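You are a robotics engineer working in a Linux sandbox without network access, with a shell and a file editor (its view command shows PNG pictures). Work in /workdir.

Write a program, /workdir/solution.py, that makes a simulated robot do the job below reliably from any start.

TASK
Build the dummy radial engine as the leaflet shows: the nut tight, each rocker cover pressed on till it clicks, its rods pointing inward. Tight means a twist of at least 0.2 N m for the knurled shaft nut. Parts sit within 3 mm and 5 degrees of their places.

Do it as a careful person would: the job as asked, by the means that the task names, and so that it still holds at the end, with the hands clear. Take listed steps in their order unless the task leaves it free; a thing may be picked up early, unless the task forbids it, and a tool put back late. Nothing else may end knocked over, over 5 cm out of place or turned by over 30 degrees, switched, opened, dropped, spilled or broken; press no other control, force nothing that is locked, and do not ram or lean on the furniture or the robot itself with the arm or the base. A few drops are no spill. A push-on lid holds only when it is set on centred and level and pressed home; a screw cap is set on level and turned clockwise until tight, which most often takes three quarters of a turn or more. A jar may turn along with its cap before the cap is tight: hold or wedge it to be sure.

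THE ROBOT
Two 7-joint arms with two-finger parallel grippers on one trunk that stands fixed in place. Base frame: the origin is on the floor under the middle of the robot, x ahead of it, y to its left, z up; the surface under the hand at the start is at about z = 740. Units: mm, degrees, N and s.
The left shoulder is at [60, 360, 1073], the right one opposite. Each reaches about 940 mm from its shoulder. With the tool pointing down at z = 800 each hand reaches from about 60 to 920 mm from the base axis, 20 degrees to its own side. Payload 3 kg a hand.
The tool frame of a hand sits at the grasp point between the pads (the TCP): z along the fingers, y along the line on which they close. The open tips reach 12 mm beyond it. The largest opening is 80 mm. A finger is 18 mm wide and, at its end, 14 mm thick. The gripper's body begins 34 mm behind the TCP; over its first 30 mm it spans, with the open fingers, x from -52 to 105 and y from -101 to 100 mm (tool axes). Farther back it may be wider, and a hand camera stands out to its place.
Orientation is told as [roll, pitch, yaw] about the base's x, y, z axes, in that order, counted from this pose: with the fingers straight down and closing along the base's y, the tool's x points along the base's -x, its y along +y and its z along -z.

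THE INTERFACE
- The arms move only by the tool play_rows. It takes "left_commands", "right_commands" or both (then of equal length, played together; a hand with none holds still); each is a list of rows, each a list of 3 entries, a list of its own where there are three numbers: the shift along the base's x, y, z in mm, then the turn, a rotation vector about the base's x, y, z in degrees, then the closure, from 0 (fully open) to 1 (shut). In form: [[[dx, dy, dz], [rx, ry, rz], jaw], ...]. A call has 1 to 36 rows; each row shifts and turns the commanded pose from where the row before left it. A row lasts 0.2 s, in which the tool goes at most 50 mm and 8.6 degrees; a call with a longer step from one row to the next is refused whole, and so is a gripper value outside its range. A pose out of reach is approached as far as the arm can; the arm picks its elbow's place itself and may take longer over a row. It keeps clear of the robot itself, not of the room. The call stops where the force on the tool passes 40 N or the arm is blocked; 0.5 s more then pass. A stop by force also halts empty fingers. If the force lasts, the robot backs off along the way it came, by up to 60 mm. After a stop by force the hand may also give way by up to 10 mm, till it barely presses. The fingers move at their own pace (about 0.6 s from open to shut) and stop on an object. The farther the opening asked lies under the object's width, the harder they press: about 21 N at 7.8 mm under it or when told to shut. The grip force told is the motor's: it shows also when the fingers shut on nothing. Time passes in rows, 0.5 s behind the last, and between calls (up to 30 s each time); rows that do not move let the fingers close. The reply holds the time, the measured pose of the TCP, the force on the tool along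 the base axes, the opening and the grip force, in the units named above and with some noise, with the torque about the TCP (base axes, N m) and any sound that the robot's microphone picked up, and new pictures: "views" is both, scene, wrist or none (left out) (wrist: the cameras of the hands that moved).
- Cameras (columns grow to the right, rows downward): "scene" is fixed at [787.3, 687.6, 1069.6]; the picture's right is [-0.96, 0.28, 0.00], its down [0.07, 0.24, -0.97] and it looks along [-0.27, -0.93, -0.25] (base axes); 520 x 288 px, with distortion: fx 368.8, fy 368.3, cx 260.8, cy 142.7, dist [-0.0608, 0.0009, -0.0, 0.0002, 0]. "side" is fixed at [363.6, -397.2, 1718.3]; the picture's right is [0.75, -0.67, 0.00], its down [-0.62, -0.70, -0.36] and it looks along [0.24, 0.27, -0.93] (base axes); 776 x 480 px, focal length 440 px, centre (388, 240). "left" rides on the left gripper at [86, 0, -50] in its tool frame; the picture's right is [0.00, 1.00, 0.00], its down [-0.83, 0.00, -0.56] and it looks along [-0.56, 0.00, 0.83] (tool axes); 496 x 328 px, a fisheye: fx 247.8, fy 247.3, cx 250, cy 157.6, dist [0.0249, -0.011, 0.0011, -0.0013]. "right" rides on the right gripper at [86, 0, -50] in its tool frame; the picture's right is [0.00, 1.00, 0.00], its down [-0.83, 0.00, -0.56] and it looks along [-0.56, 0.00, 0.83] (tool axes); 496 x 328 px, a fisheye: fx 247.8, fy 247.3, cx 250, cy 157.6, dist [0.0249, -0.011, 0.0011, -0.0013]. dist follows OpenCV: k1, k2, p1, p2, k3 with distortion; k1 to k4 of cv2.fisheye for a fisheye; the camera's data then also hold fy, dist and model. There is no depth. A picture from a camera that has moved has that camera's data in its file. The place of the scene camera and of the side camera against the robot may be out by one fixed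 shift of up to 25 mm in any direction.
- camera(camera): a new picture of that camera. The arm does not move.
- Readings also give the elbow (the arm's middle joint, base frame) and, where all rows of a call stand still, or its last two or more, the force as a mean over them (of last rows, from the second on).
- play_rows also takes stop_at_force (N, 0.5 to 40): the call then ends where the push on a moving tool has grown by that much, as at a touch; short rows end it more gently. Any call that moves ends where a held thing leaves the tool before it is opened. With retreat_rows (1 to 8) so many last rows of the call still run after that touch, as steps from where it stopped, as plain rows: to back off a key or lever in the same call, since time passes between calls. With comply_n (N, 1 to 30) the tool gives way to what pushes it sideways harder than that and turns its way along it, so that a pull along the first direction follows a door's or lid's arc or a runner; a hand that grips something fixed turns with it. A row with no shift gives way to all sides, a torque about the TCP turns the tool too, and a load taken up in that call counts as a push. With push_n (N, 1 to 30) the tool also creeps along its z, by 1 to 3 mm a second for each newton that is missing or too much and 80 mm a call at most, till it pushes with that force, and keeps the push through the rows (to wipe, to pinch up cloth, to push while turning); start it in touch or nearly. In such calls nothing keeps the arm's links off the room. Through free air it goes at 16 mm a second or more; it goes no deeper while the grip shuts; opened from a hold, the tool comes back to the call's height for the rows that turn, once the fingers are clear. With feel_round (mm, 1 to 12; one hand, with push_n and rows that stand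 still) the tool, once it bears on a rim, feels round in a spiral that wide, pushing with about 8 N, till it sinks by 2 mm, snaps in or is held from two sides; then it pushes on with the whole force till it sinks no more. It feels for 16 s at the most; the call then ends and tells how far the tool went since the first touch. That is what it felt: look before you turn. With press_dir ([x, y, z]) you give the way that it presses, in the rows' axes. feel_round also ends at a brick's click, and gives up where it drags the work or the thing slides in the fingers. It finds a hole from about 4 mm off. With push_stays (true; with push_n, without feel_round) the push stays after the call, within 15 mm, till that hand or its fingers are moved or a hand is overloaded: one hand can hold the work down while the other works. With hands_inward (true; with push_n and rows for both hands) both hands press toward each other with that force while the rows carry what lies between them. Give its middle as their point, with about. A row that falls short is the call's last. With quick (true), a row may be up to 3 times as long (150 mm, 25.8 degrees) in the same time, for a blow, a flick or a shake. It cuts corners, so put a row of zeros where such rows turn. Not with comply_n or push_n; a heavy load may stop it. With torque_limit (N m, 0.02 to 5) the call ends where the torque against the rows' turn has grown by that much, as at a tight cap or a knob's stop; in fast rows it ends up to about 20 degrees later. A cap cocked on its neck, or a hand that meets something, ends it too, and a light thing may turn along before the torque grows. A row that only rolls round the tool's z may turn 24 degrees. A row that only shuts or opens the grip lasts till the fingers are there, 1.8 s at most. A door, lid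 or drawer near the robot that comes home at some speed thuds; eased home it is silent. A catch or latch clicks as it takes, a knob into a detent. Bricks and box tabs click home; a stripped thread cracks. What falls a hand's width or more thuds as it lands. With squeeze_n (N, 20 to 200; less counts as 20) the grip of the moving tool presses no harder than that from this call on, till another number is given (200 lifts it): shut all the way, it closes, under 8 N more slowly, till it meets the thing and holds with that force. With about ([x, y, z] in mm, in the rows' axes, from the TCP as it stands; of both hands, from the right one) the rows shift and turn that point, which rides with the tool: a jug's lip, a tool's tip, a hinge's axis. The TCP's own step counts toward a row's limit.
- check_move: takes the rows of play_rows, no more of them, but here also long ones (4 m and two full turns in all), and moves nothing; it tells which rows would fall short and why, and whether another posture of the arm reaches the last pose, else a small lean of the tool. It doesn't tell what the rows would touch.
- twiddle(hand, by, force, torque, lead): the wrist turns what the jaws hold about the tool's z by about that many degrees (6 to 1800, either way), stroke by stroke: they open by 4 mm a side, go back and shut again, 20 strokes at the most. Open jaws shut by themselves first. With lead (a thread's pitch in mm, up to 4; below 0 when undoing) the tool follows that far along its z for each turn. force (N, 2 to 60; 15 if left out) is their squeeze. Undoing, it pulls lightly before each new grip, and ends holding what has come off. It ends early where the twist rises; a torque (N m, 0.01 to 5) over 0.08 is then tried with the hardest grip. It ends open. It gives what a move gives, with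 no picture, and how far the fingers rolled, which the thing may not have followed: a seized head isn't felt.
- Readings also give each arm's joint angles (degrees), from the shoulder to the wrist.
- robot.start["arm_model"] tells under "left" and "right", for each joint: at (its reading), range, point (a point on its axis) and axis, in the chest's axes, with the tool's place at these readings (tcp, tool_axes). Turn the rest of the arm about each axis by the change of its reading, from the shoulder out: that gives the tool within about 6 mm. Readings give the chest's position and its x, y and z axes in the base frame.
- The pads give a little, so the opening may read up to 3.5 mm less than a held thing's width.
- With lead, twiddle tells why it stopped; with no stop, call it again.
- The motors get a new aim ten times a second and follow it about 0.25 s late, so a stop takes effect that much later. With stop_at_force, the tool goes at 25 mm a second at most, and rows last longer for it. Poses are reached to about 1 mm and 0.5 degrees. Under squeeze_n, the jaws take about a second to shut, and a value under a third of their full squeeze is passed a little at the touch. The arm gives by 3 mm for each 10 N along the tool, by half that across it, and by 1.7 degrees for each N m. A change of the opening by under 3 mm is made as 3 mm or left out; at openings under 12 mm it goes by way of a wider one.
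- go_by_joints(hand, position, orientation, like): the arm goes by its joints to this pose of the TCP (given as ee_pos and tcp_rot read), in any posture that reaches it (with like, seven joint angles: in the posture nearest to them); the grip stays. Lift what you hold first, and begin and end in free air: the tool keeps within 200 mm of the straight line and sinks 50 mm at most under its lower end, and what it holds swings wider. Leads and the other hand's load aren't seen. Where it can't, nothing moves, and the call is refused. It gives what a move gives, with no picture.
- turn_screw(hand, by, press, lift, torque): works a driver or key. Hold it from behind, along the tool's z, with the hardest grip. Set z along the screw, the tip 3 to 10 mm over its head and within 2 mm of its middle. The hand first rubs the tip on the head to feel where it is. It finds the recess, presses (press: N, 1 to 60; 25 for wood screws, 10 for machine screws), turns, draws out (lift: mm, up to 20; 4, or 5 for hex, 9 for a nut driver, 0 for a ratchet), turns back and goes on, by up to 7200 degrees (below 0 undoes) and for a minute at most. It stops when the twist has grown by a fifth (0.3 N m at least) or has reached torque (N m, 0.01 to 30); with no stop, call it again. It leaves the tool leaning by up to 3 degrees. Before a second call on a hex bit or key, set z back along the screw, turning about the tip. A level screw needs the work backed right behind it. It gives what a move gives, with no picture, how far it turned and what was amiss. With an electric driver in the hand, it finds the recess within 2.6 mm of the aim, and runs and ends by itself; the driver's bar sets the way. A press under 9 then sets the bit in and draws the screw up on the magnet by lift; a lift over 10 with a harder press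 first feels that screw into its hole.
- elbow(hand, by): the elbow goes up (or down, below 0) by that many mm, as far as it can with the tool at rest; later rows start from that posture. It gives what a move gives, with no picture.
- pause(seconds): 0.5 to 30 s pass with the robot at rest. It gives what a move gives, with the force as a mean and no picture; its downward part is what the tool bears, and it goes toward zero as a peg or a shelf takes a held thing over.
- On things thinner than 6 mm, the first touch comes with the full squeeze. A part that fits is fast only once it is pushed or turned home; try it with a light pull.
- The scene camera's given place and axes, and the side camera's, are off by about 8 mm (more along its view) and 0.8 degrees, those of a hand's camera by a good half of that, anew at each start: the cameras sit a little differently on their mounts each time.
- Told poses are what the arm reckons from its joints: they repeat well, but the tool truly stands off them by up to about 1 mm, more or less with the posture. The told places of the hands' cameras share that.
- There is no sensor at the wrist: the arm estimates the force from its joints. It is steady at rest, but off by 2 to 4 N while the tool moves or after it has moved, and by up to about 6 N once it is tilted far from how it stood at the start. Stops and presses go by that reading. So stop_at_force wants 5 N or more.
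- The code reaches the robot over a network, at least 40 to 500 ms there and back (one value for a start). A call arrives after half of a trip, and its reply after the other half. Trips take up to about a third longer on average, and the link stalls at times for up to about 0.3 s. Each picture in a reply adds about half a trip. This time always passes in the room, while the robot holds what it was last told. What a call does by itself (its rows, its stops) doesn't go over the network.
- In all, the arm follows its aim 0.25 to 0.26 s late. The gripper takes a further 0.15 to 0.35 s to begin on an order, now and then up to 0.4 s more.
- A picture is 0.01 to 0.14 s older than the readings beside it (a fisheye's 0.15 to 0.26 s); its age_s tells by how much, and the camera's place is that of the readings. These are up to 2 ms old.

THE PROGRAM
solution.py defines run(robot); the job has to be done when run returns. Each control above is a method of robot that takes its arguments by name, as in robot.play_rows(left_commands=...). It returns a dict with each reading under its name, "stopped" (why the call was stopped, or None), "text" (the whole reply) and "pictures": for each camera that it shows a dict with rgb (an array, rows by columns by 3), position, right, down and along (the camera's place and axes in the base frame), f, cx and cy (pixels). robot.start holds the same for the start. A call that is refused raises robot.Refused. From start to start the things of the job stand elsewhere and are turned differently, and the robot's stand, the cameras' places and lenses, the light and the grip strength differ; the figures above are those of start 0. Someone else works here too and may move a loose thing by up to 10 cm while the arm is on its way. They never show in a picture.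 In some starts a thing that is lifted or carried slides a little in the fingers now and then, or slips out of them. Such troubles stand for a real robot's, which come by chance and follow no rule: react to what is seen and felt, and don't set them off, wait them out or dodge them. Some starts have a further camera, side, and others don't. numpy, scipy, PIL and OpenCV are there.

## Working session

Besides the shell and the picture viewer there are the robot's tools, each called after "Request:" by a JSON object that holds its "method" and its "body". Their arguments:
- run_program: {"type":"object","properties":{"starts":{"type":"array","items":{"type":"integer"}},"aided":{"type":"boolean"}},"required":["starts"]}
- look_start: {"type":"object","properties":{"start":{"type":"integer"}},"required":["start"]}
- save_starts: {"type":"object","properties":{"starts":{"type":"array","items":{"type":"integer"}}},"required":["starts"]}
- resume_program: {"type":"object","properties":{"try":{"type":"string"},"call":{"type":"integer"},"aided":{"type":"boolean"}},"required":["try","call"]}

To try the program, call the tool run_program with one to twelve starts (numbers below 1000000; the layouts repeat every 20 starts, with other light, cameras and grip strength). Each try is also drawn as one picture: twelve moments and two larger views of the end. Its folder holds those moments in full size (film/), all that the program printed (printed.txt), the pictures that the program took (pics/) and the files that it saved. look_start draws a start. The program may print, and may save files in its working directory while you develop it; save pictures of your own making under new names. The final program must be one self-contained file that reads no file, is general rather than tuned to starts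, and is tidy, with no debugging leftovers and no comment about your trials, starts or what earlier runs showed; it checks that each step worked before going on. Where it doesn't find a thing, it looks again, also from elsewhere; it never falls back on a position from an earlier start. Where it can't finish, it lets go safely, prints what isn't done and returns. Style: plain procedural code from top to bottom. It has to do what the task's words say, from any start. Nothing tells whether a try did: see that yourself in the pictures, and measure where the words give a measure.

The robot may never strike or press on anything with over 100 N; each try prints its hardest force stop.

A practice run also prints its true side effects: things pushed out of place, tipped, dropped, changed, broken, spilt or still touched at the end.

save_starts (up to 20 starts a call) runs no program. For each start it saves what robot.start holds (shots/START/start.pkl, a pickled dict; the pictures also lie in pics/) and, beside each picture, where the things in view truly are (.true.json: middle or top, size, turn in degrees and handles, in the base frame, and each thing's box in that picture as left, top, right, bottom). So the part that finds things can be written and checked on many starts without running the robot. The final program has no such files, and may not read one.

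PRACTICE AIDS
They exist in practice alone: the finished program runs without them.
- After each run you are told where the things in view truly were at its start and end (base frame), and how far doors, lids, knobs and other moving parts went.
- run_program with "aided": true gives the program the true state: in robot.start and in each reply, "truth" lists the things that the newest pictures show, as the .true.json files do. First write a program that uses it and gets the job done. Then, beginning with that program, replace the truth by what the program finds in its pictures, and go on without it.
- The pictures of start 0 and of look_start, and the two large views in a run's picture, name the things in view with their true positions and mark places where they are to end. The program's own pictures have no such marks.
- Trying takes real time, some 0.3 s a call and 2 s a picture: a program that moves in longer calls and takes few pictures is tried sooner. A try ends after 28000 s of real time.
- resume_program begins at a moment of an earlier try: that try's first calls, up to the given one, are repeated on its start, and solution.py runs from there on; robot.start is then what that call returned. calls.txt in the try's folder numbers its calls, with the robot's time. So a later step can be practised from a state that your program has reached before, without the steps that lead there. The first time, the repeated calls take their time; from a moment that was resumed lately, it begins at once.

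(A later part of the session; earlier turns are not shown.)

View /workdir/v/s0_side.png

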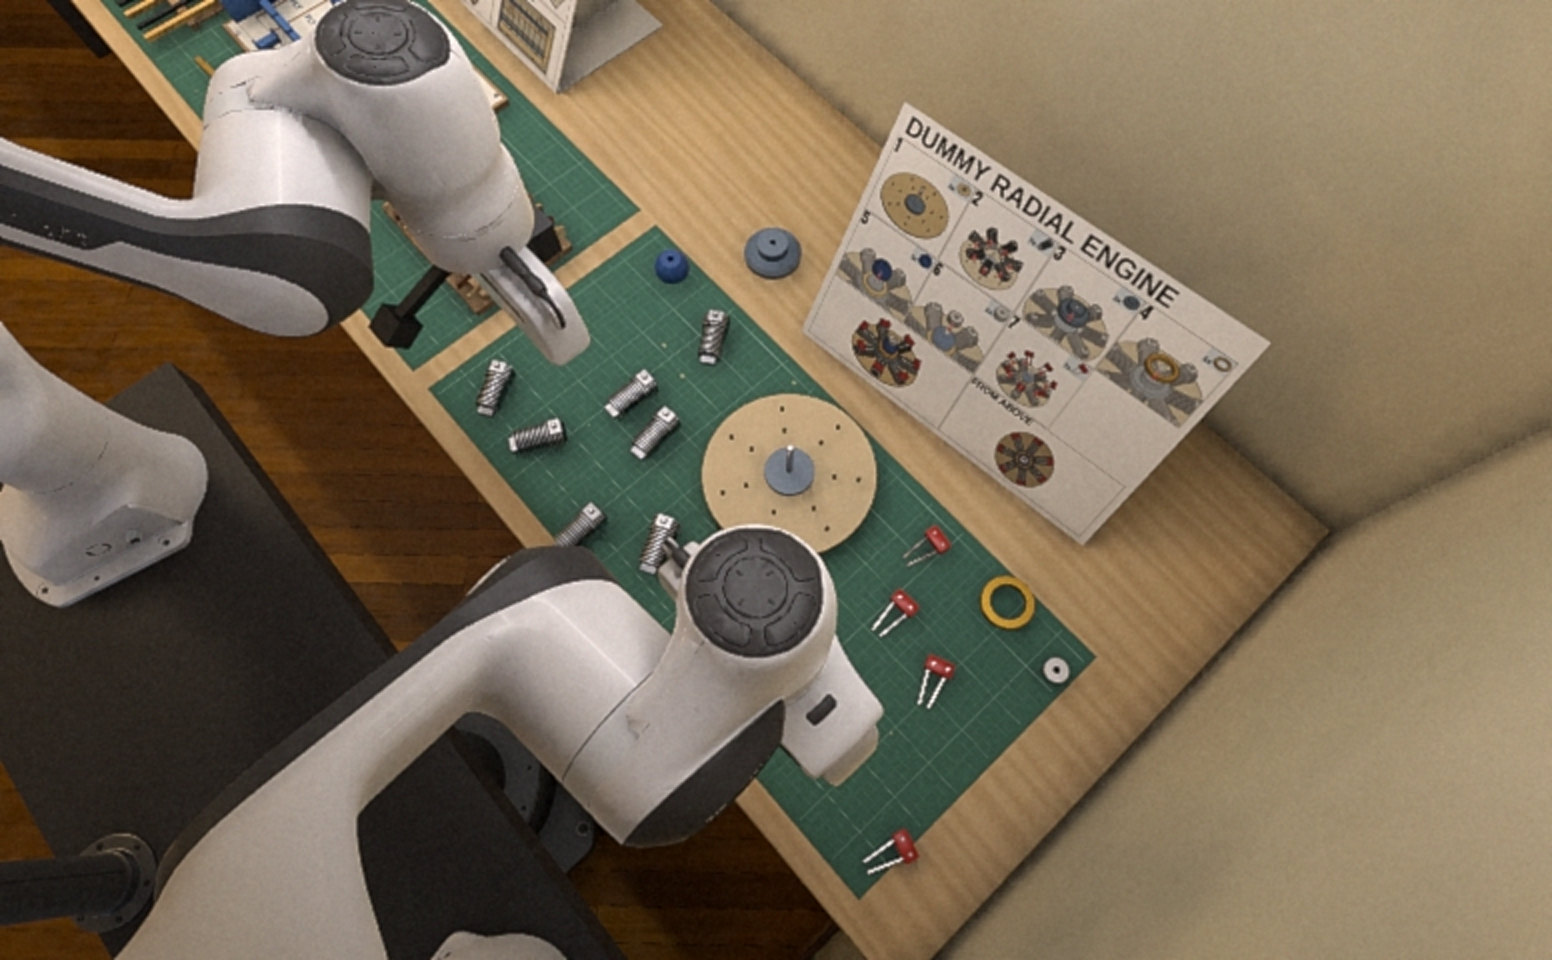

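View /workdir/v/s0_right.png

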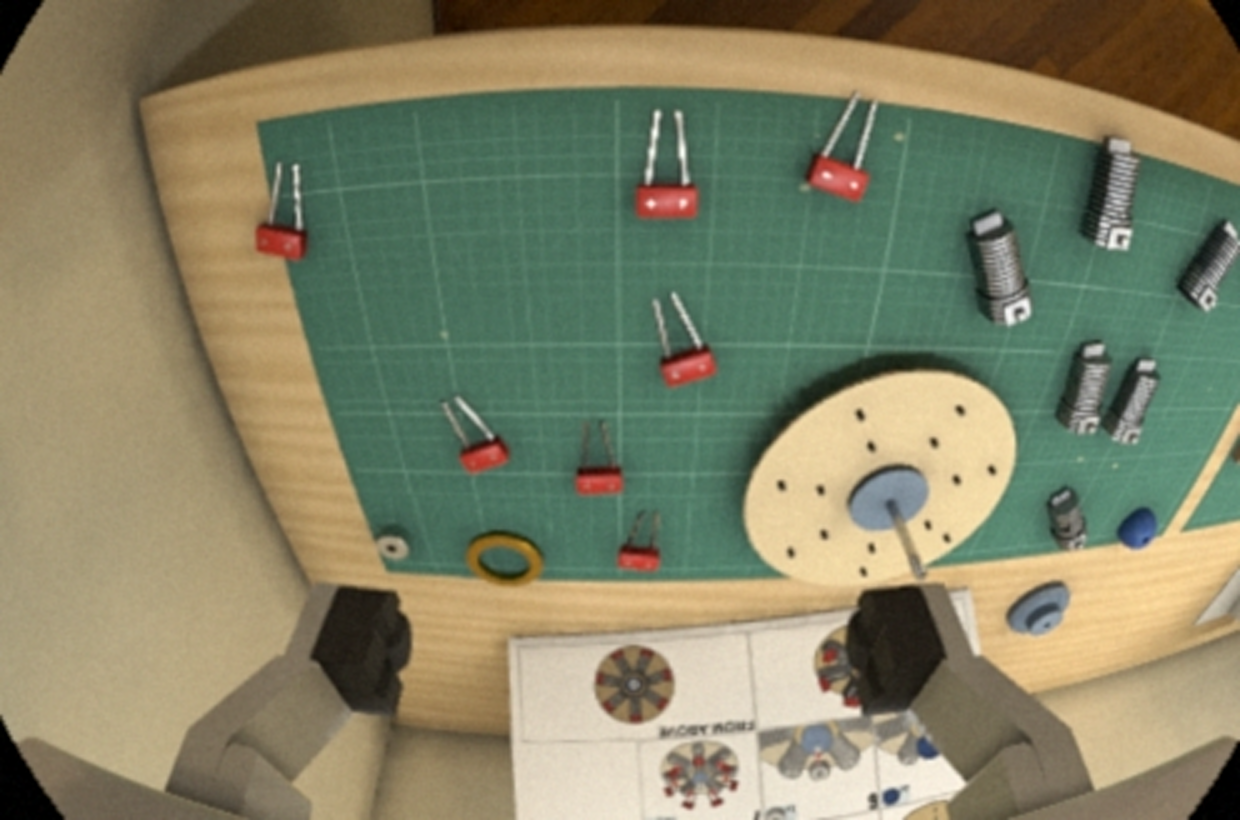

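```bash
cd /workdir; cat > geo.py <<'E'
import numpy as np, cv2, json, pickle
def rays(cam, uv):
    uv=np.asarray(uv,float).reshape(-1,2)
    f=cam['f']; fy=cam.get('fy',f)
    x=(uv[:,0]-cam['cx'])/f; y=(uv[:,1]-cam['cy'])/fy
    m=cam.get('model')
    if m=='fisheye':
        k=cam['dist']; rd=np.hypot(x,y); th=rd.copy()
        for _ in range(8):
            t2=th*th
            th=rd/(1+t2*(k[0]+t2*(k[1]+t2*(k[2]+t2*k[3]))))
        s=np.sin(th)/np.maximum(rd,1e-9)
        d=np.stack([x*s,y*s,np.cos(th)],1)
    elif m=='radial':
        K=np.array([[f,0,cam['cx']],[0,fy,cam['cy']],[0,0,1]])
        p=cv2.undistortPoints(uv.reshape(-1,1,2),K,np.array(cam['dist'],float)).reshape(-1,2)
        d=np.c_[p,np.ones(len(p))]
    else:
        d=np.stack([x,y,np.ones_like(x)],1)
    R=np.array([cam['right'],cam['down'],cam['along']],float)
    d=d@R
    return d/np.linalg.norm(d,axis=1,keepdims=True)
def hit(cam,uv,z):
    d=rays(cam,uv); p=np.array(cam['position'],float)
    return p+d*((z-p[2])/d[:,2])[:,None]
def proj(cam,P):
    P=np.asarray(P,float); sh=P.shape[:-1]
    R=np.array([cam['right'],cam['down'],cam['along']],float)
    c=(P.reshape(-1,3)-np.array(cam['position'],float))@R.T
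    f=cam['f']; fy=cam.get('fy',f); m=cam.get('model')
    if m=='fisheye':
        r=np.hypot(c[:,0],c[:,1]); th=np.arctan2(r,c[:,2]); k=cam['dist']; t2=th*th
        s=th*(1+t2*(k[0]+t2*(k[1]+t2*(k[2]+t2*k[3]))))/np.maximum(r,1e-9)
        x=c[:,0]*s; y=c[:,1]*s
    else:
        x=c[:,0]/c[:,2]; y=c[:,1]/c[:,2]
        if m=='radial':
            k=cam['dist']; r2=x*x+y*y; g=1+k[0]*r2+k[1]*r2*r2
            x,y=x*g+2*k[2]*x*y+k[3]*(r2+2*x*x), y*g+k[2]*(r2+2*y*y)+2*k[3]*x*y
    return np.stack([cam['cx']+f*x,cam['cy']+fy*y],1).reshape(*sh,2)
def load(png):
    c=json.load(open(png[:-4]+'.json')); c['rgb']=cv2.imread(png)[:,:,::-1].copy(); return c
def ortho(cam,x0,x1,y0,y1,z,res=1.0):
    xs=np.arange(x1,x0,-res); ys=np.arange(y1,y0,-res)
    X,Y=np.meshgrid(xs,ys,indexing='ij')
    uv=proj(cam,np.stack([X,Y,np.full_like(X,z,dtype=float)],-1).astype(float)).astype(np.float32)
    return cv2.remap(cam['rgb'],uv[...,0],uv[...,1],cv2.INTER_CUBIC)
E
python3 -c "
from geo import *
d=pickle.load(open('shots/0/start.pkl','rb'))
c=d['pictures']['side']
print(hit(c,np.array([(804,331),(1084,543),(1056,670),(1329,532),(935,958),(1095,657),(858,898),(430,388),(655,226)])/2,740))
for z in (900,950,1000): print(hit(c,np.array([(904,103),(1270,343)])/2,z))
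"
python3 - <<'E'
import pickle,cv2,numpy as np
for k in range(2):
    ims=[]
    for s in range(k*10,k*10+10):
        d=pickle.load(open(f'/workdir/shots/{s}/start.pkl','rb'))
        im=d['pictures']['side']['rgb'][:,:,::-1].copy()
        im=cv2.resize(im,(620,384))
        cv2.putText(im,str(s),(5,25),0,0.9,(0,255,255),2)
        ims.append(im)
    ims+= [np.zeros_like(im)]*2
    cv2.imwrite(f'/workdir/v/sides{k}.png',np.vstack([np.hstack(ims[i:i+3]) for i in range(0,12,3)]))
E
```

```text
[[ 773.44777336    7.99424721  740.        ]
 [ 825.69484046 -415.06654448  740.        ]
 [ 692.43107771 -490.87595151  740.        ]
 [1048.19545306 -596.06438005  740.        ]
 [ 392.93608756 -599.46899648  740.        ]
 [ 735.19842875 -510.06199474  740.        ]
 [ 373.39513302 -510.15954249  740.        ]
 [ 373.73874989  256.98831644  740.        ]
 [ 733.30814193  258.98623298  740.        ]]
[[1004.07296983   91.23485093  900.        ]
 [1063.88680487 -397.2303997   900.        ]]
[[ 964.93860775   61.39036535  950.        ]
 [1021.09768078 -397.22854221  950.        ]]
[[ 925.80424566   31.54587978 1000.        ]
 [ 978.30855669 -397.22668472 1000.        ]]
```

View /workdir/v/sides0.png

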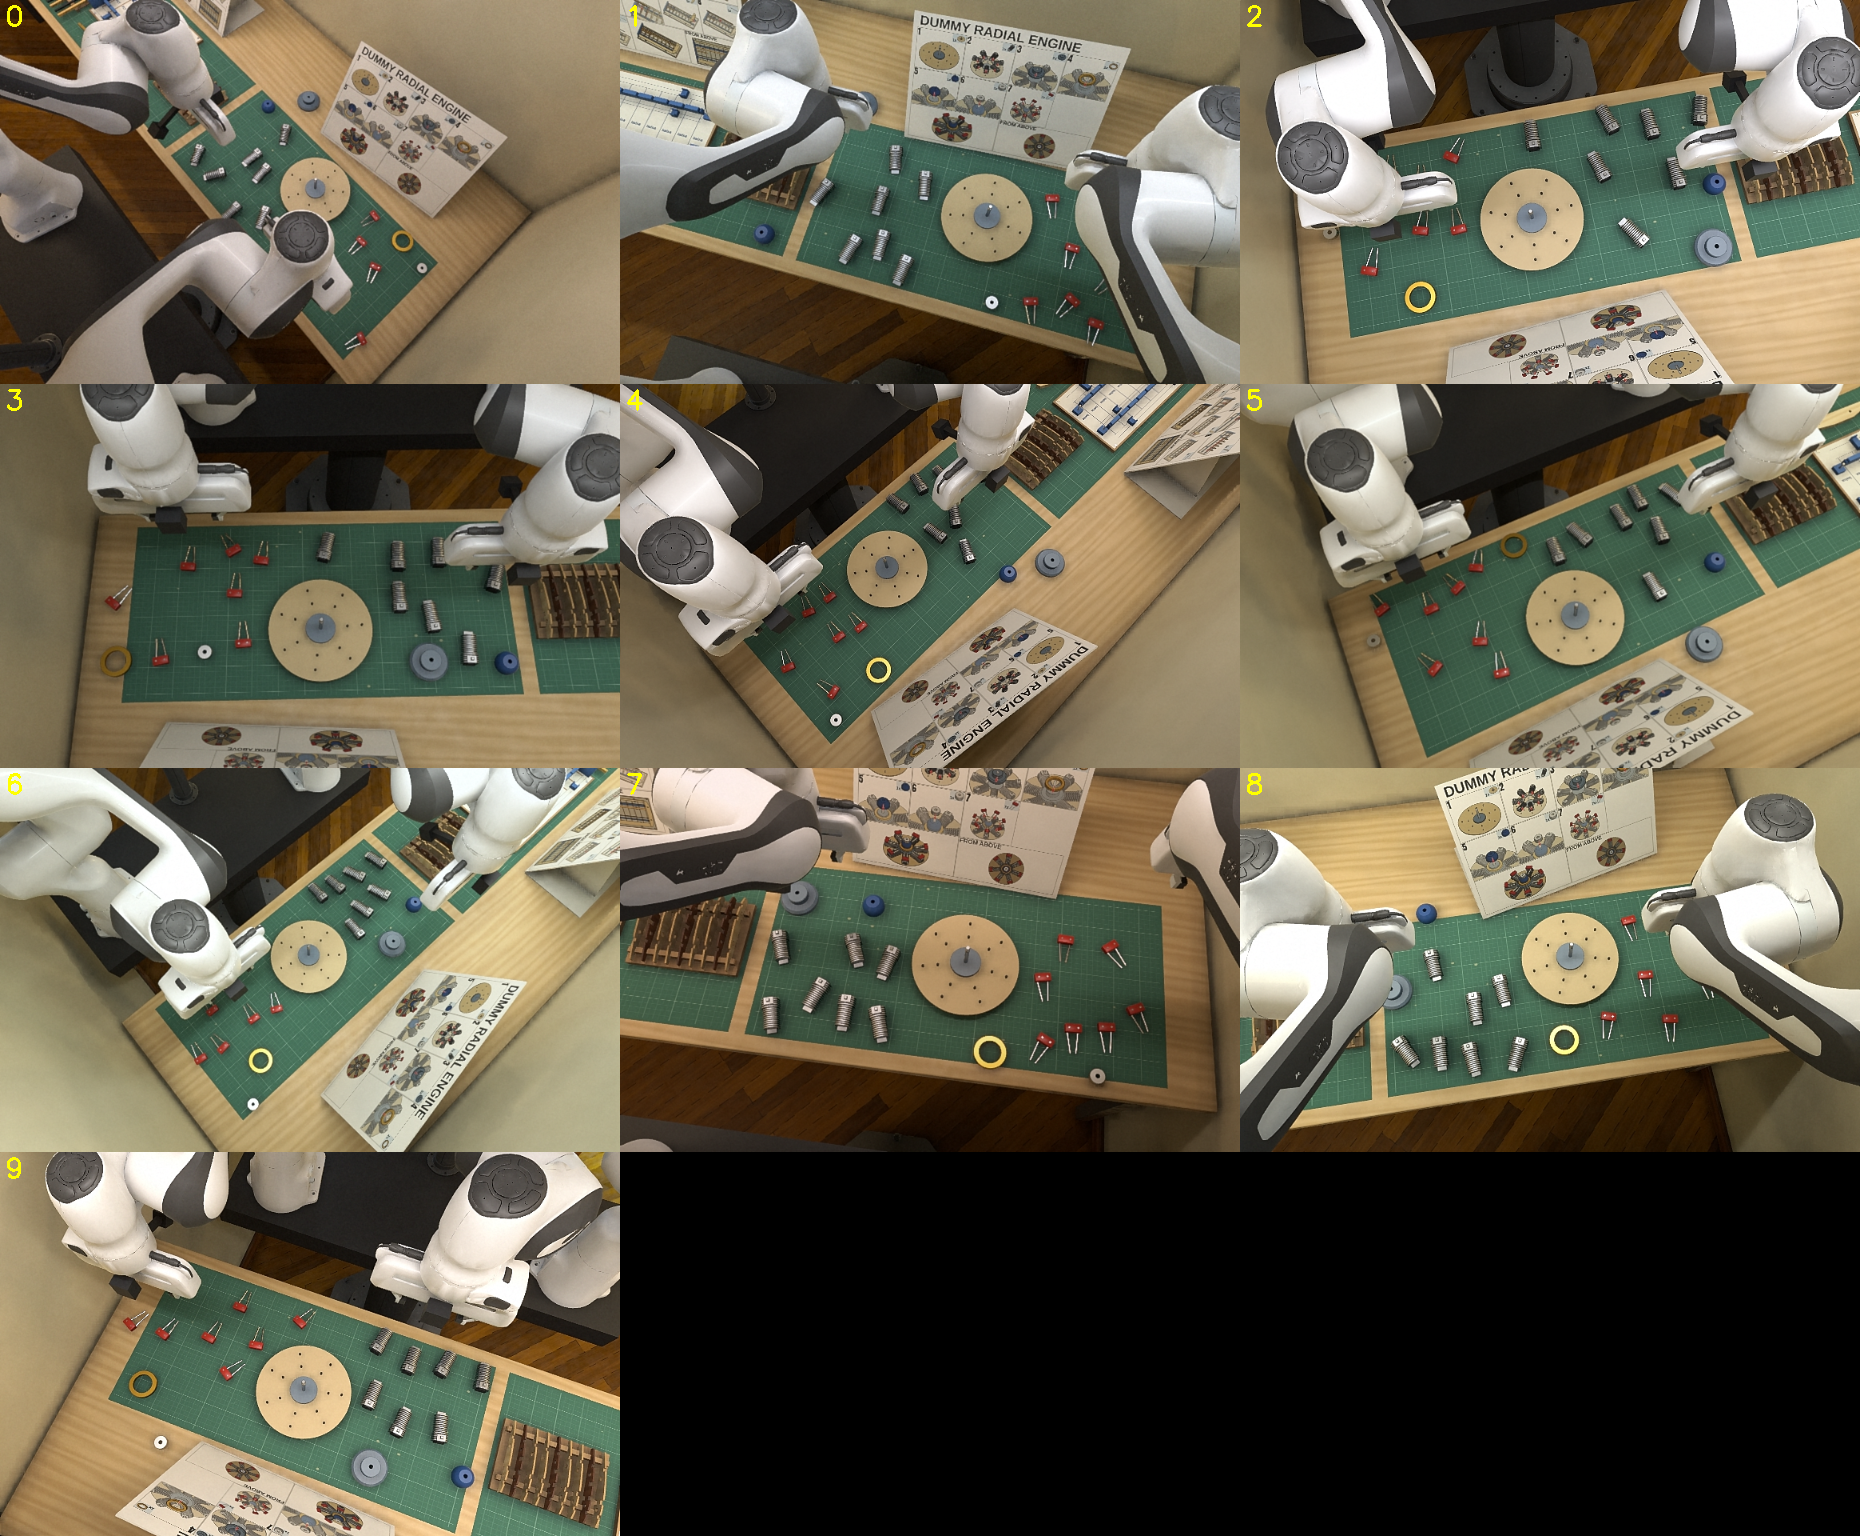

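View /workdir/v/sides1.png

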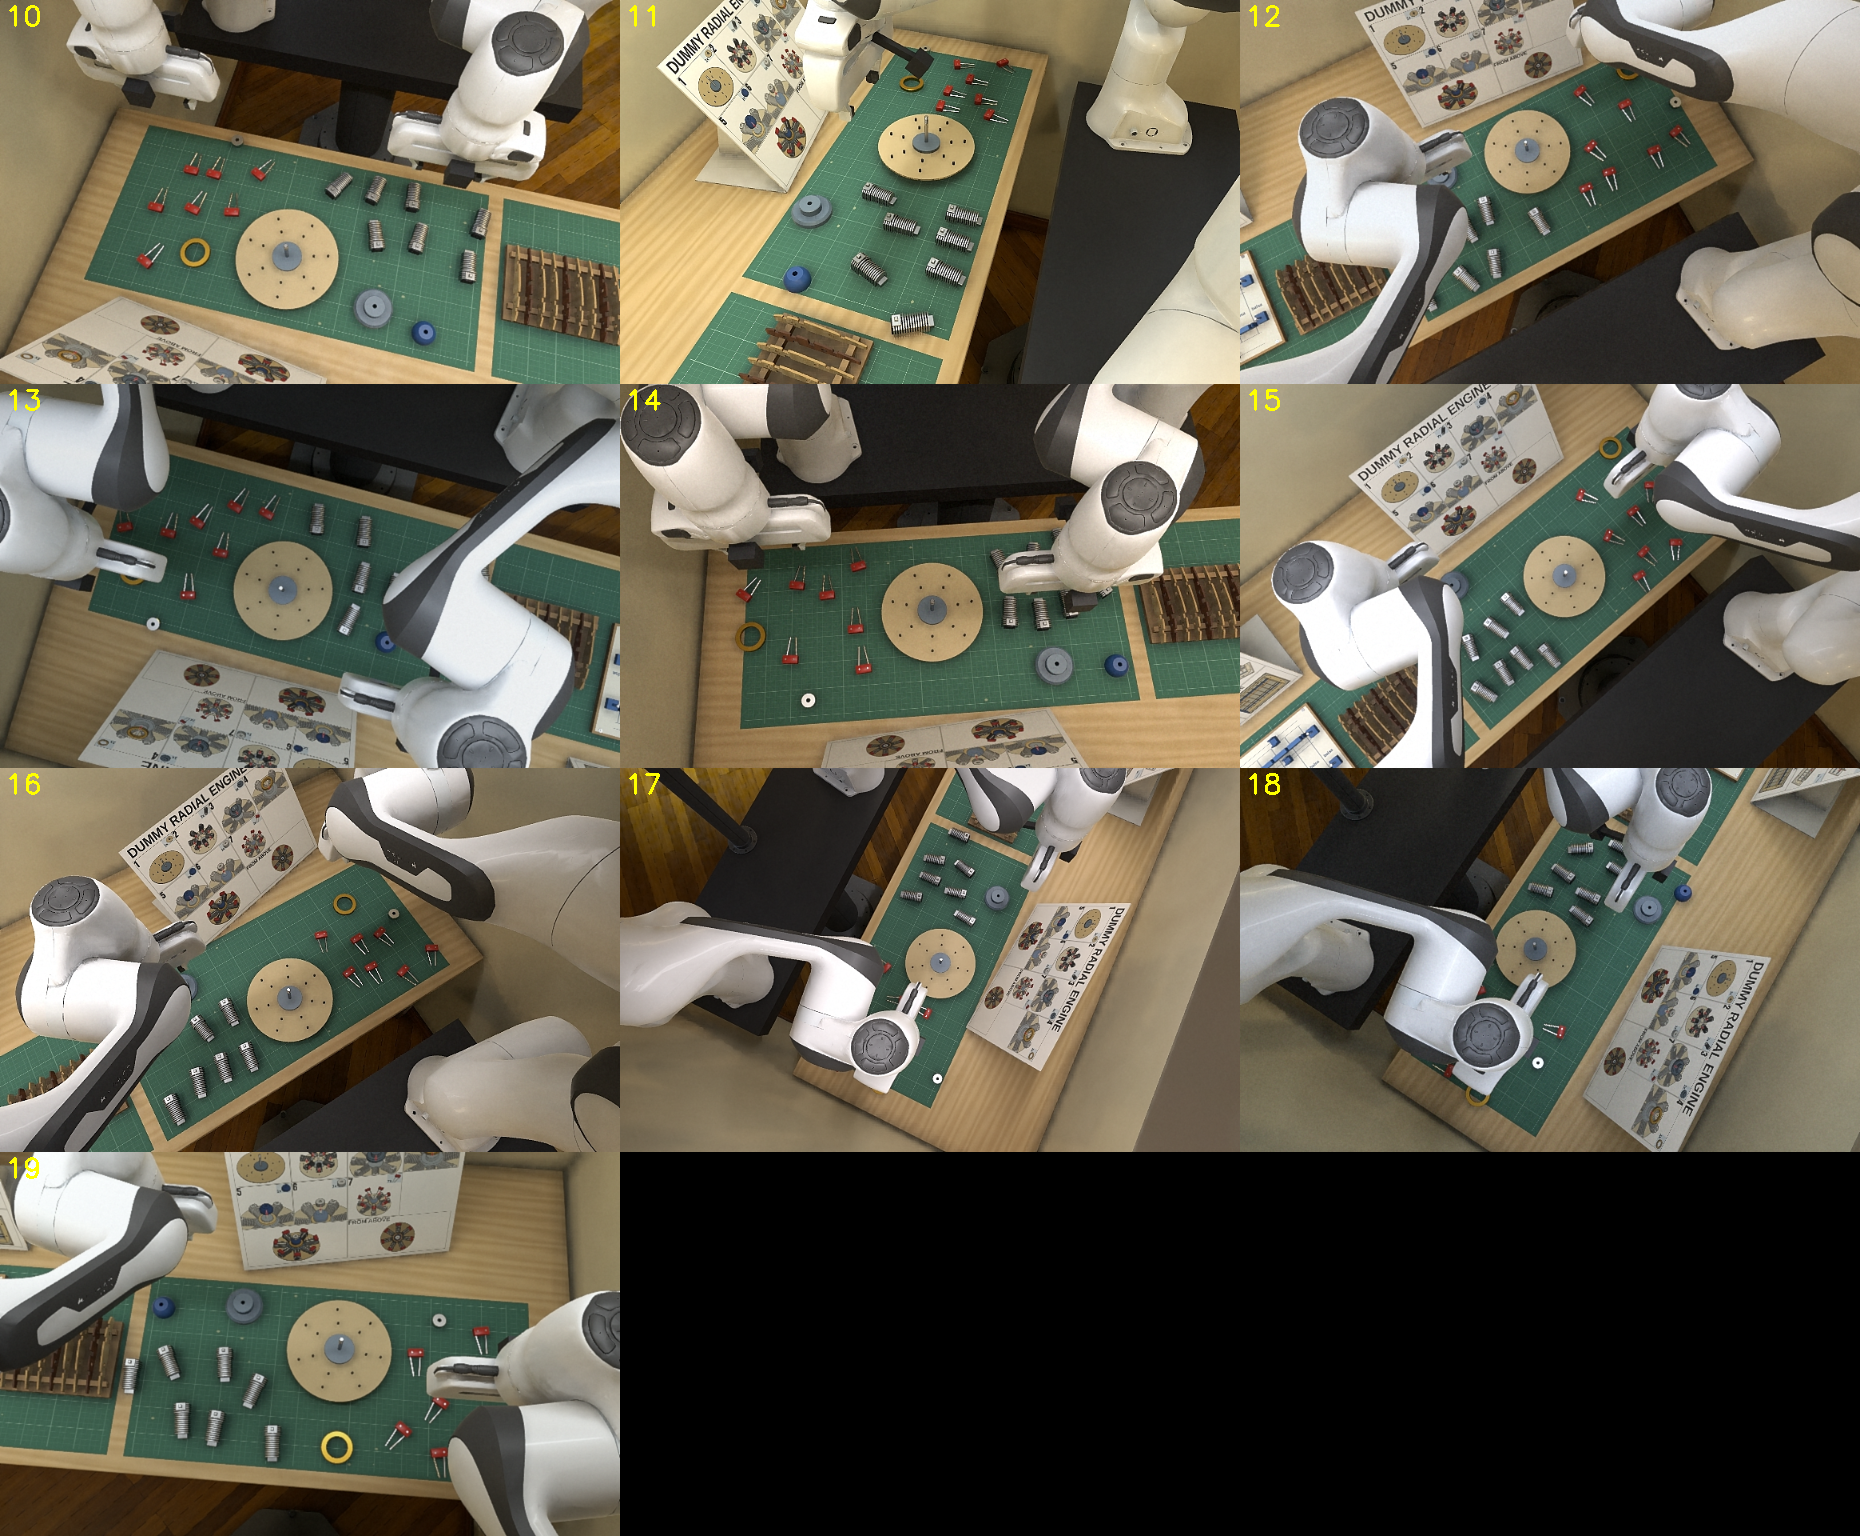

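```bash
cd /workdir; cat > solution.py <<'E'
import numpy as np, os, sys
from scipy.spatial.transform import Rotation as Rot
R0=np.diag([-1.,1,-1])
S={}
def rot(r): return Rot.from_euler('xyz',r,degrees=True)
def move(robot,hand,p,rpy,jaw=0,views='none',**kw):
    s=S['s']
    p0=np.array(s[hand+'_ee_pos']); r0=rot(s[hand+'_tcp_rot'])
    d=np.array(p)-p0; rv=(rot(rpy)*r0.inv()).as_rotvec(degrees=True)
    n=int(max(np.linalg.norm(d)/35,np.linalg.norm(rv)/8,1))+1
    rows=[[list(d/n),list(rv/n),jaw]]*n+[[[0,0,0],[0,0,0],jaw]]*2
    s=robot.play_rows(**{hand+'_commands':rows},views=views,**kw); S['s']=s
    print(hand,np.round(p,1),rpy,'->',s[hand+'_ee_pos'],s[hand+'_tcp_rot'],s['stopped'],s[hand+'_joint angles'],s['clock'])
    return s
def camto(robot,hand,target,dist,rpy):
    R=rot(rpy).as_matrix()@R0
    along=R@np.array([-.5622,0,.827])
    c=np.array(target)-dist*along
    p=c-R@np.array([86,0,-50.])
    return move(robot,hand,p,rpy,views='wrist')
def run(robot):
    print(os.getcwd(),os.listdir('.'),os.path.exists('/workdir/geo.py'))
    print([m for m in dir(robot) if not m.startswith('_')])
    S['s']=robot.start
    print(robot.start.get('truth'))
    move(robot,'left',[450,300,1040],[0,0,0])
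    BL=np.array([773,8,740.]);BR=np.array([826,-415,740.]);TL=np.array([926,20,1000.])
    u=BR-BL; v=TL-BL
    s=camto(robot,'right',BL+.5*u+.5*v,300,[0,-26,7])
    print(s['text'])
    for a,b in [(.14,.75),(.38,.75),(.62,.75),(.86,.75),(.62,.45),(.38,.45),(.14,.45),(.25,.18),(.75,.18)]:
        camto(robot,'right',BL+a*u+b*v,165,[0,-26,7])
    move(robot,'right',[560,-250,950],[0,0,0])
    camto(robot,'right',[628,-132,765],230,[0,34,0])
    camto(robot,'right',[570,-132,765],140,[0,0,0])
    camto(robot,'right',[570,-132,765],170,[0,-30,0])
    move(robot,'right',[500,-250,950],[0,0,0])
    camto(robot,'right',[516,-281,746],125,[0,0,0])
    camto(robot,'right',[516,-281,746],125,[0,0,-70])
    camto(robot,'right',[516,-281,746],150,[0,-30,-70])
    camto(robot,'right',[700,-470,746],150,[0,0,0])
    camto(robot,'right',[708,-403,746],130,[0,0,0])
    move(robot,'right',[450,-350,1000],[0,0,0])
    camto(robot,'left',[462,-94,755],135,[0,0,0])
    camto(robot,'left',[462,-94,755],135,[0,0,-60])
    camto(robot,'left',[462,-94,755],160,[0,-30,-60])
    move(robot,'left',[500,0,950],[0,0,0])
    camto(robot,'left',[709,182,752],135,[0,0,0])
    camto(robot,'left',[820,111,754],145,[0,0,0])
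    move(robot,'left',[500,200,950],[0,0,0])
E
```

```text
(no output)
```

Request:
{"method": "run_program", "body": {"starts": [0], "aided": true}}

```text
start 0: the program ran to its end; ended at 78 s after 29 calls; force stops 0; side effects: none; picture: runs/002_start0/film.png
truly, at the start (base frame, mm): engine backplate middle [628.0, -132.0, 787.0], turned -88.0 degrees; finned cylinder middle [462.0, -94.0, 755.0], turned 29.0 degrees; finned cylinder middle [545.0, 14.0, 755.0], turned 9.0 degrees; finned cylinder middle [405.0, -21.0, 755.0], turned 4.0 degrees; finned cylinder middle [680.0, 66.0, 755.0], turned 38.0 degrees; finned cylinder middle [439.0, 104.0, 755.0], turned -25.0 degrees; finned cylinder middle [556.0, 73.0, 755.0], turned -1.0 degrees; finned cylinder middle [438.0, 189.0, 755.0], turned 33.0 degrees; crankcase front middle [820.0, 111.0, 754.0], turned -86.0 degrees; ignition ring middle [708.0, -403.0, 744.0], turned -173.0 degrees; gear housing middle [709.0, 182.0, 752.0], turned -98.0 degrees; rocker cover middle [401.0, -198.0, 746.0], turned -16.0 degrees; rocker cover middle [683.0, -298.0, 746.0], turned -9.0 degrees; rocker cover middle [516.0, -281.0, 746.0], turned 20.0 degrees; rocker cover middle [603.0, -329.0, 746.0], turned 3.0 degrees; rocker cover middle [416.0, -290.0, 746.0], turned 0.0 degrees
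truly, at the end (base frame, mm): engine backplate middle [581.0, -165.0, 787.0], turned -88.0 degrees; finned cylinder middle [462.0, -94.0, 755.0], turned 29.0 degrees; finned cylinder middle [545.0, 14.0, 755.0], turned 9.0 degrees; finned cylinder middle [405.0, -21.0, 755.0], turned 4.0 degrees; finned cylinder middle [680.0, 66.0, 755.0], turned 38.0 degrees; finned cylinder middle [439.0, 104.0, 755.0], turned -25.0 degrees; finned cylinder middle [556.0, 73.0, 755.0], turned -1.0 degrees; finned cylinder middle [438.0, 189.0, 755.0], turned 33.0 degrees; crankcase front middle [820.0, 111.0, 754.0], turned -86.0 degrees; ignition ring middle [708.0, -403.0, 744.0], turned -173.0 degrees; gear housing middle [709.0, 182.0, 752.0], turned -98.0 degrees; rocker cover middle [401.0, -198.0, 746.0], turned -16.0 degrees; rocker cover middle [683.0, -298.0, 746.0], turned -9.0 degrees; rocker cover middle [516.0, -281.0, 746.0], turned 20.0 degrees; rocker cover middle [603.0, -329.0, 746.0], turned 3.0 degrees; rocker cover middle [416.0, -290.0, 746.0], turned 0.0 degrees
[796.0, -312.2, 862.0] [-0.3, -26.4, 7.2] None [-6.0, 40.7, 9.3, 101.8, -14.6, 12.0, 6.2] 25.9
right [ 560 -250  950] [0, 0, 0] -> [560.0, -249.8, 949.7] [0.1, -0.1, -0.2] None [-3.3, 3.9, 15.7, 133.6, -1.5, 42.6, 13.7] 29.0
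right [ 670.5 -132.   905.5] [0, 34, 0] -> [670.3, -131.4, 905.3] [0.2, 34.3, 0.3] None [7.7, 54.1, 16.4, 59.9, -1.4, 99.6, 21.3] 31.3
right [ 577.3 -132.   830.8] [0, 0, 0] -> [577.4, -132.6, 830.9] [-0.3, 0.1, -0.2] None [10.0, 25.8, 13.3, 123.6, -11.3, 31.9, 31.7] 33.8
right [ 516.4 -132.   838.7] [0, -30, 0] -> [516.7, -131.7, 838.6] [0.3, -29.9, 0.1] None [87.5, 46.3, -70.0, 136.0, -77.9, -26.5, 119.2] 36.5
right [ 500 -250  950] [0, 0, 0] -> [499.7, -250.1, 950.3] [-0.1, -0.4, 0.0] None [22.9, -5.5, -8.9, 145.0, -1.6, 40.1, 15.3] 39.5
right [ 531.7 -281.   799.4] [0, 0, 0] -> [532.6, -281.4, 798.7] [0.1, 0.2, 0.0] None [15.2, 20.3, -4.9, 140.4, 5.5, 19.6, 5.4] 41.8
right [ 521.4 -295.8  799.4] [0, 0, -70] -> [522.0, -295.7, 800.3] [-0.2, -0.1, -70.1] None [29.4, 20.0, -18.4, 142.3, 18.1, 19.7, 65.0] 45.0
right [ 503.8 -247.6  811. ] [0, -30, -70] -> [503.9, -247.6, 810.7] [0.3, -30.0, -70.0] None [83.0, 34.2, -56.4, 144.1, -4.6, 20.9, 104.7] 47.3
right [ 701.7 -470.   820. ] [0, 0, 0] -> [700.8, -469.8, 820.1] [0.1, 0.2, 0.1] None [-8.8, 37.3, -1.0, 103.7, 1.1, 39.1, -10.6] 50.8
right [ 720.9 -403.   803.5] [0, 0, 0] -> [721.6, -402.2, 803.3] [-0.5, -0.1, 0.1] None [-2.9, 41.0, -0.7, 100.2, 0.0, 38.6, -3.6] 52.8
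right [ 450 -350 1000] [0, 0, 0] -> [449.5, -350.4, 1000.5] [0.3, 0.0, -0.4] None [0.1, -22.2, 1.3, 153.1, 1.0, 49.1, 1.0] 56.3
left [472.1 -94.  816.6] [0, 0, 0] -> [472.3, -94.3, 816.8] [0.0, 0.0, 0.0] None [40.2, 33.0, 7.6, 112.8, -7.2, 34.6, 52.6] 60.2
left [ 467.1 -102.7  816.6] [0, 0, -60] -> [467.1, -103.1, 816.9] [0.1, 0.2, -60.2] None [30.2, 35.0, 18.8, 111.5, -18.4, 36.5, 0.6] 63.2
left [439.7 -55.4 824.3] [0, -30, -60] -> [439.6, -55.8, 824.1] [-0.5, -30.2, -59.6] None [31.9, 28.4, 8.9, 138.5, -24.4, -16.1, 4.1] 65.5
left [500   0 950] [0, 0, 0] -> [500.1, 0.3, 950.7] [0.0, 0.1, -0.2] None [29.8, 12.2, 9.6, 121.9, -2.8, 46.1, 41.0] 68.8
left [719.1 182.  813.6] [0, 0, 0] -> [719.0, 182.9, 813.3] [0.0, 0.0, -0.2] None [12.8, 42.8, 2.6, 94.9, -2.6, 42.3, 16.4] 72.0
left [824.5 111.  823.9] [0, 0, 0] -> [824.3, 110.6, 823.9] [0.0, 0.0, 0.3] None [17.2, 73.9, 2.4, 35.7, -2.5, 70.5, 19.0] 74.5
left [500 200 950] [0, 0, 0] -> [500.1, 199.5, 950.2] [0.0, -0.1, -0.2] None [15.5, -3.0, 4.6, 142.0, 0.3, 40.9, 19.6] 78.3
```

```bash
cd /workdir; ls runs/002_start0 runs/002_start0/pics | head -120; head -c 5000 runs/002_start0/printed.txt; cat runs/002_start0/calls.txt | head -20
```

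```text
runs/002_start0:
calls.txt
film
film.png
pics
printed.txt
solution.py

runs/002_start0/pics:
000_left.json
000_left.png
000_right.json
000_right.png
000_scene.json
000_scene.png
000_side.json
000_side.png
002_right.json
002_right.png
004_right.json
004_right.png
005_right.json
005_right.png
006_right.json
006_right.png
008_right.json
008_right.png
009_right.json
009_right.png
010_right.json
010_right.png
012_right.json
012_right.png
013_right.json
013_right.png
014_right.json
014_right.png
017_right.json
017_right.png
019_right.json
019_right.png
020_right.json
020_right.png
023_right.json
023_right.png
025_right.json
025_right.png
026_right.json
026_right.png
028_right.json
028_right.png
029_right.json
029_right.png
032_left.json
032_left.png
034_left.json
034_left.png
035_left.json
035_left.png
038_left.json
038_left.png
040_left.json
040_left.png
/workdir/runs/002_start0 ['.link', 'solution.py', 'printed.txt', 'pics'] True
['Refused', 'start']
[{'name': 'engine backplate', 'centre': [628.0, -132.0, 787.0], 'size': [200.0, 200.0, 94.0], 'yaw': -88.0, 'tilt': 0, 'foot_top_z': [740.0, 834.0]}, {'name': 'finned cylinder', 'centre': [462.0, -94.0, 755.0], 'size': [66.0, 32.0, 30.0], 'yaw': 29.0, 'tilt': 0, 'foot_top_z': [740.0, 770.0]}, {'name': 'finned cylinder', 'centre': [545.0, 14.0, 755.0], 'size': [66.0, 32.0, 30.0], 'yaw': 9.0, 'tilt': 0, 'foot_top_z': [740.0, 770.0]}, {'name': 'finned cylinder', 'centre': [405.0, -21.0, 755.0], 'size': [66.0, 32.0, 30.0], 'yaw': 4.0, 'tilt': 0, 'foot_top_z': [740.0, 770.0]}, {'name': 'finned cylinder', 'centre': [680.0, 66.0, 755.0], 'size': [66.0, 32.0, 30.0], 'yaw': 38.0, 'tilt': 0, 'foot_top_z': [740.0, 770.0]}, {'name': 'finned cylinder', 'centre': [439.0, 104.0, 755.0], 'size': [66.0, 32.0, 30.0], 'yaw': -25.0, 'tilt':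 0, 'foot_top_z': [740.0, 770.0]}, {'name': 'finned cylinder', 'centre': [556.0, 73.0, 755.0], 'size': [66.0, 32.0, 30.0], 'yaw': -1.0, 'tilt': 0, 'foot_top_z': [740.0, 770.0]}, {'name': 'finned cylinder', 'centre': [438.0, 189.0, 755.0], 'size': [66.0, 32.0, 30.0], 'yaw': 33.0, 'tilt': 0, 'foot_top_z': [740.0, 770.0]}, {'name': 'crankcase front', 'centre': [820.0, 111.0, 754.0], 'size': [74.0, 74.0, 28.0], 'yaw': -86.0, 'tilt': 0, 'foot_top_z': [740.0, 768.0]}, {'name': 'ignition ring', 'centre': [708.0, -403.0, 744.0], 'size': [59.0, 59.0, 9.0], 'yaw': -173.0, 'tilt': 0, 'foot_top_z': [740.0, 749.0]}, {'name': 'gear housing', 'centre': [709.0, 182.0, 752.0], 'size': [44.0, 44.0, 24.0], 'yaw': -98.0, 'tilt': 0, 'foot_top_z': [740.0, 764.0]}, {'name': 'rocker cover', 'centre': [401.0, -198.0, 746.0], 'size': [53.0, 30.0, 12.0], 'yaw': -16.0, 'tilt': 0, 'foot_top_z': [740.0, 752.0]}, {'name': 'rocker cover', 'centre': [683.0, -298.0, 746.0], 'size': [53.0, 30.0, 12.0], 'yaw': -9.0, 'tilt': 0, 'foot_top_z': [740.0, 752.0]}, {'name': 'rocker cover', 'centre': [516.0, -281.0, 746.0], 'size': [53.0, 30.0, 12.0], 'yaw': 20.0, 'tilt': 0, 'foot_top_z': [740.0, 752.0]}, {'name': 'rocker cover', 'centre': [603.0, -329.0, 746.0], 'size': [53.0, 30.0, 12.0], 'yaw': 3.0, 'tilt': 0, 'foot_top_z': [740.0, 752.0]}, {'name': 'rocker cover', 'centre': [416.0, -290.0, 746.0], 'size': [53.0, 30.0, 12.0], 'yaw': 0.0, 'tilt': 0, 'foot_top_z': [740.0, 752.0]}]
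left [ 450  300 1040] [0, 0, 0] -> [450.4, 299.8, 1040.4] [0.0, 0.0, 0.0] None [15.9, -24.8, -6.8, 148.8, -3.5, 55.9, 11.6] 2.5
right [ 716.1 -217.1 1011.8] [0, -26, 7] -> [715.9, -217.7, 1012.2] [0.2, -26.0, 6.9] None [5.5, 15.2, 6.7, 117.0, -9.8, 22.2, 13.0] 5.6
clock: 5.6
left_ee_pos: [450.5, 299.8, 1040.4]
left_tcp_rot: [0.0, 0.0, 0.0]
left_force: [-1.6, -2.4, 0.8]
left_mean force: [-2.07, -2.37, 0.6]
left_wrist_torque: [0.12, -0.26, 0.13]
left_opening: 79.9
left_grasp_force: 0.1
left_joint angles: [15.8, -24.9, -6.8, 148.8, -3.5, 55.9, 11.6]
left_elbow: [5.8, 385.0, 1393.9]
right_ee_pos: [715.9, -217.7, 1012.2]
right_tcp_rot: [0.2, -26.0, 6.9]
right_force: [0.1, 3.3, 0.4]
right_mean force: [1.16, 3.3, 0.56]
right_wrist_torque: [-0.33, -0.09, -0.25]
right_opening: 79.9
right_grasp_force: 0.2
right_joint angles: [5.5, 15.2, 6.7, 117.0, -9.8, 22.2, 13.0]
right_elbow: [219.7, -334.9, 1355.9]
right joints allow a turn about the tool's z of: [150.0, -250.0]
chest position: [0.2, 0.1, 1073.1]
chest axes: [[1.0, 0.0001, 0.0], [-0.0001, 1.0, 0.0], [0.0, 0.0, 1.0]]
right [ 851.5  -47.6 1009.7] [0, -26, 7] -> [851.5, -47.3, 1008.4] [-0.1, -26.1, 7.0] None [19.7, 50.0, 4.6, 60.1, -14.4, 45.4, 22.9] 8.5
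right [ 864.2 -149.1 1009.7] [0, -26, 7] -> [864.3, -149.2, 1009.8] [0.1, -25.8, 6.9] None [10.9, 44.3, 6.1, 70.1, -11.5, 40.6, 14.4] 10.5
right [ 877.  -250.6 1009.7] [0, -26, 7] -> [876.9, -250.3, 1010.3] [-0.2, -26.2, 7.1] None [2.2, 42.3, 7.6, 74.0, -8.3, 37.9, 4.9] 12.6
right [ 889.7 -352.1 1009.7] [0, -26, 7] -> [890.1, -352.3, 1009.8] [-0.1, -25.8, 7.0] None [-6.3, 44.1, 9.3, 71.0, -4.7, 39.7, -5.1] 14.6
right [ 831.1 -254.2  931.7] [0, -26, 7] -> [831.0, -254.4, 932.3] [0.3, -26.1, 6.8] None [2.2, 39.2, 6.2, 91.6, -8.4, 23.5, 6.2] 16.9
right [ 818.3 -152.7  931.7] [0, -26, 7] -> [817.8, -152.7, 931.1] [0.0, -25.9, 7.0] None [13.3, 40.6, 2.4, 88.7, -11.5, 25.5, 17.1] 19.0
right [805.6 -51.2 931.7] [0, -26, 7] -> [805.7, -51.3, 931.6] [0.0, -25.9, 7.0] None [23.1, 44.7, -0.1, 80.9, -13.6, 30.1, 26.3] 21.0
right [ 770.1 -100.9  861.5] [0, -26, 7] -> [770.6, -100.8, 861.5] [0.0, -25.9, 7.0] None [21.4, 42.9, -2.1, 95.9, -15.4, 16.5, 27.0] 23.1
right [ 796.6 -312.4  861.5] [0, -26, 7] -> [796.0, -312.2, 862.0] [-0.3, -26.4, 7.2] None [-6.0, 40.7, 9.3, 101.8, -14.6, 12.0, 6.2] 25.9
right [ 560 -250  950] [0, 0, 0] -> [560.0, -249.8, 949.7] [0.1, -0.1, -0.2] None [-3.3, 3.9, 15.7, 133.6, -1.5, 42.6, 13.7] 29.0
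right [ 670.5 -132.   905.5] [0, 34, 0] -> [670.3, -131.4, 905.3] [0.2, 34.3, 0.3] None [7.7, 54.1, 16.4, 59.9, -1.4, 99.6, 21.3] 31.3
right [ 577.3 -132.   830.1 2.5 s play_rows
2 5.6 s play_rows
3 8.5 s play_rows
4 10.5 s play_rows
5 12.6 s play_rows
6 14.6 s play_rows
7 16.9 s play_rows
8 19.0 s play_rows
9 21.0 s play_rows
10 23.1 s play_rows
11 25.9 s play_rows
12 29.0 s play_rows
13 31.3 s play_rows
14 33.8 s play_rows
15 36.5 s play_rows
16 39.5 s play_rows
17 41.8 s play_rows
18 45.0 s play_rows
19 47.3 s play_rows
20 50.8 s play_rows
```

```bash
cd /workdir; cat > mont.py <<'E'
import sys,cv2,numpy as np,glob,os
def mont(files,out,cols=3,scale=1.3,flip=True,crop=None):
    ims=[]
    for f in files:
        im=cv2.imread(f) if isinstance(f,str) else f
        if crop: im=im[crop[1]:crop[3],crop[0]:crop[2]]
        if flip: im=im[::-1,::-1]
        im=cv2.resize(im,None,fx=scale,fy=scale,interpolation=cv2.INTER_CUBIC)
        if isinstance(f,str): cv2.putText(im,os.path.basename(f)[:-4],(3,14),0,0.5,(0,255,255),1)
        ims.append(im)
    while len(ims)%cols: ims.append(np.zeros_like(ims[0]))
    cv2.imwrite(out,np.vstack([np.hstack(ims[i:i+cols]) for i in range(0,len(ims),cols)]))
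E
python3 -c "
from mont import *
f=sorted(glob.glob('runs/002_start0/pics/0*[lr][ei][fg]*.png'))
f=[x for x in f if '000_' not in x]
print(len(f))
mont(f[1:10],'v/m1.png',3,2.6,crop=(130,40,370,270))
mont(f[10:],'v/m2.png',3,1.3)
"
```

```text
23
```

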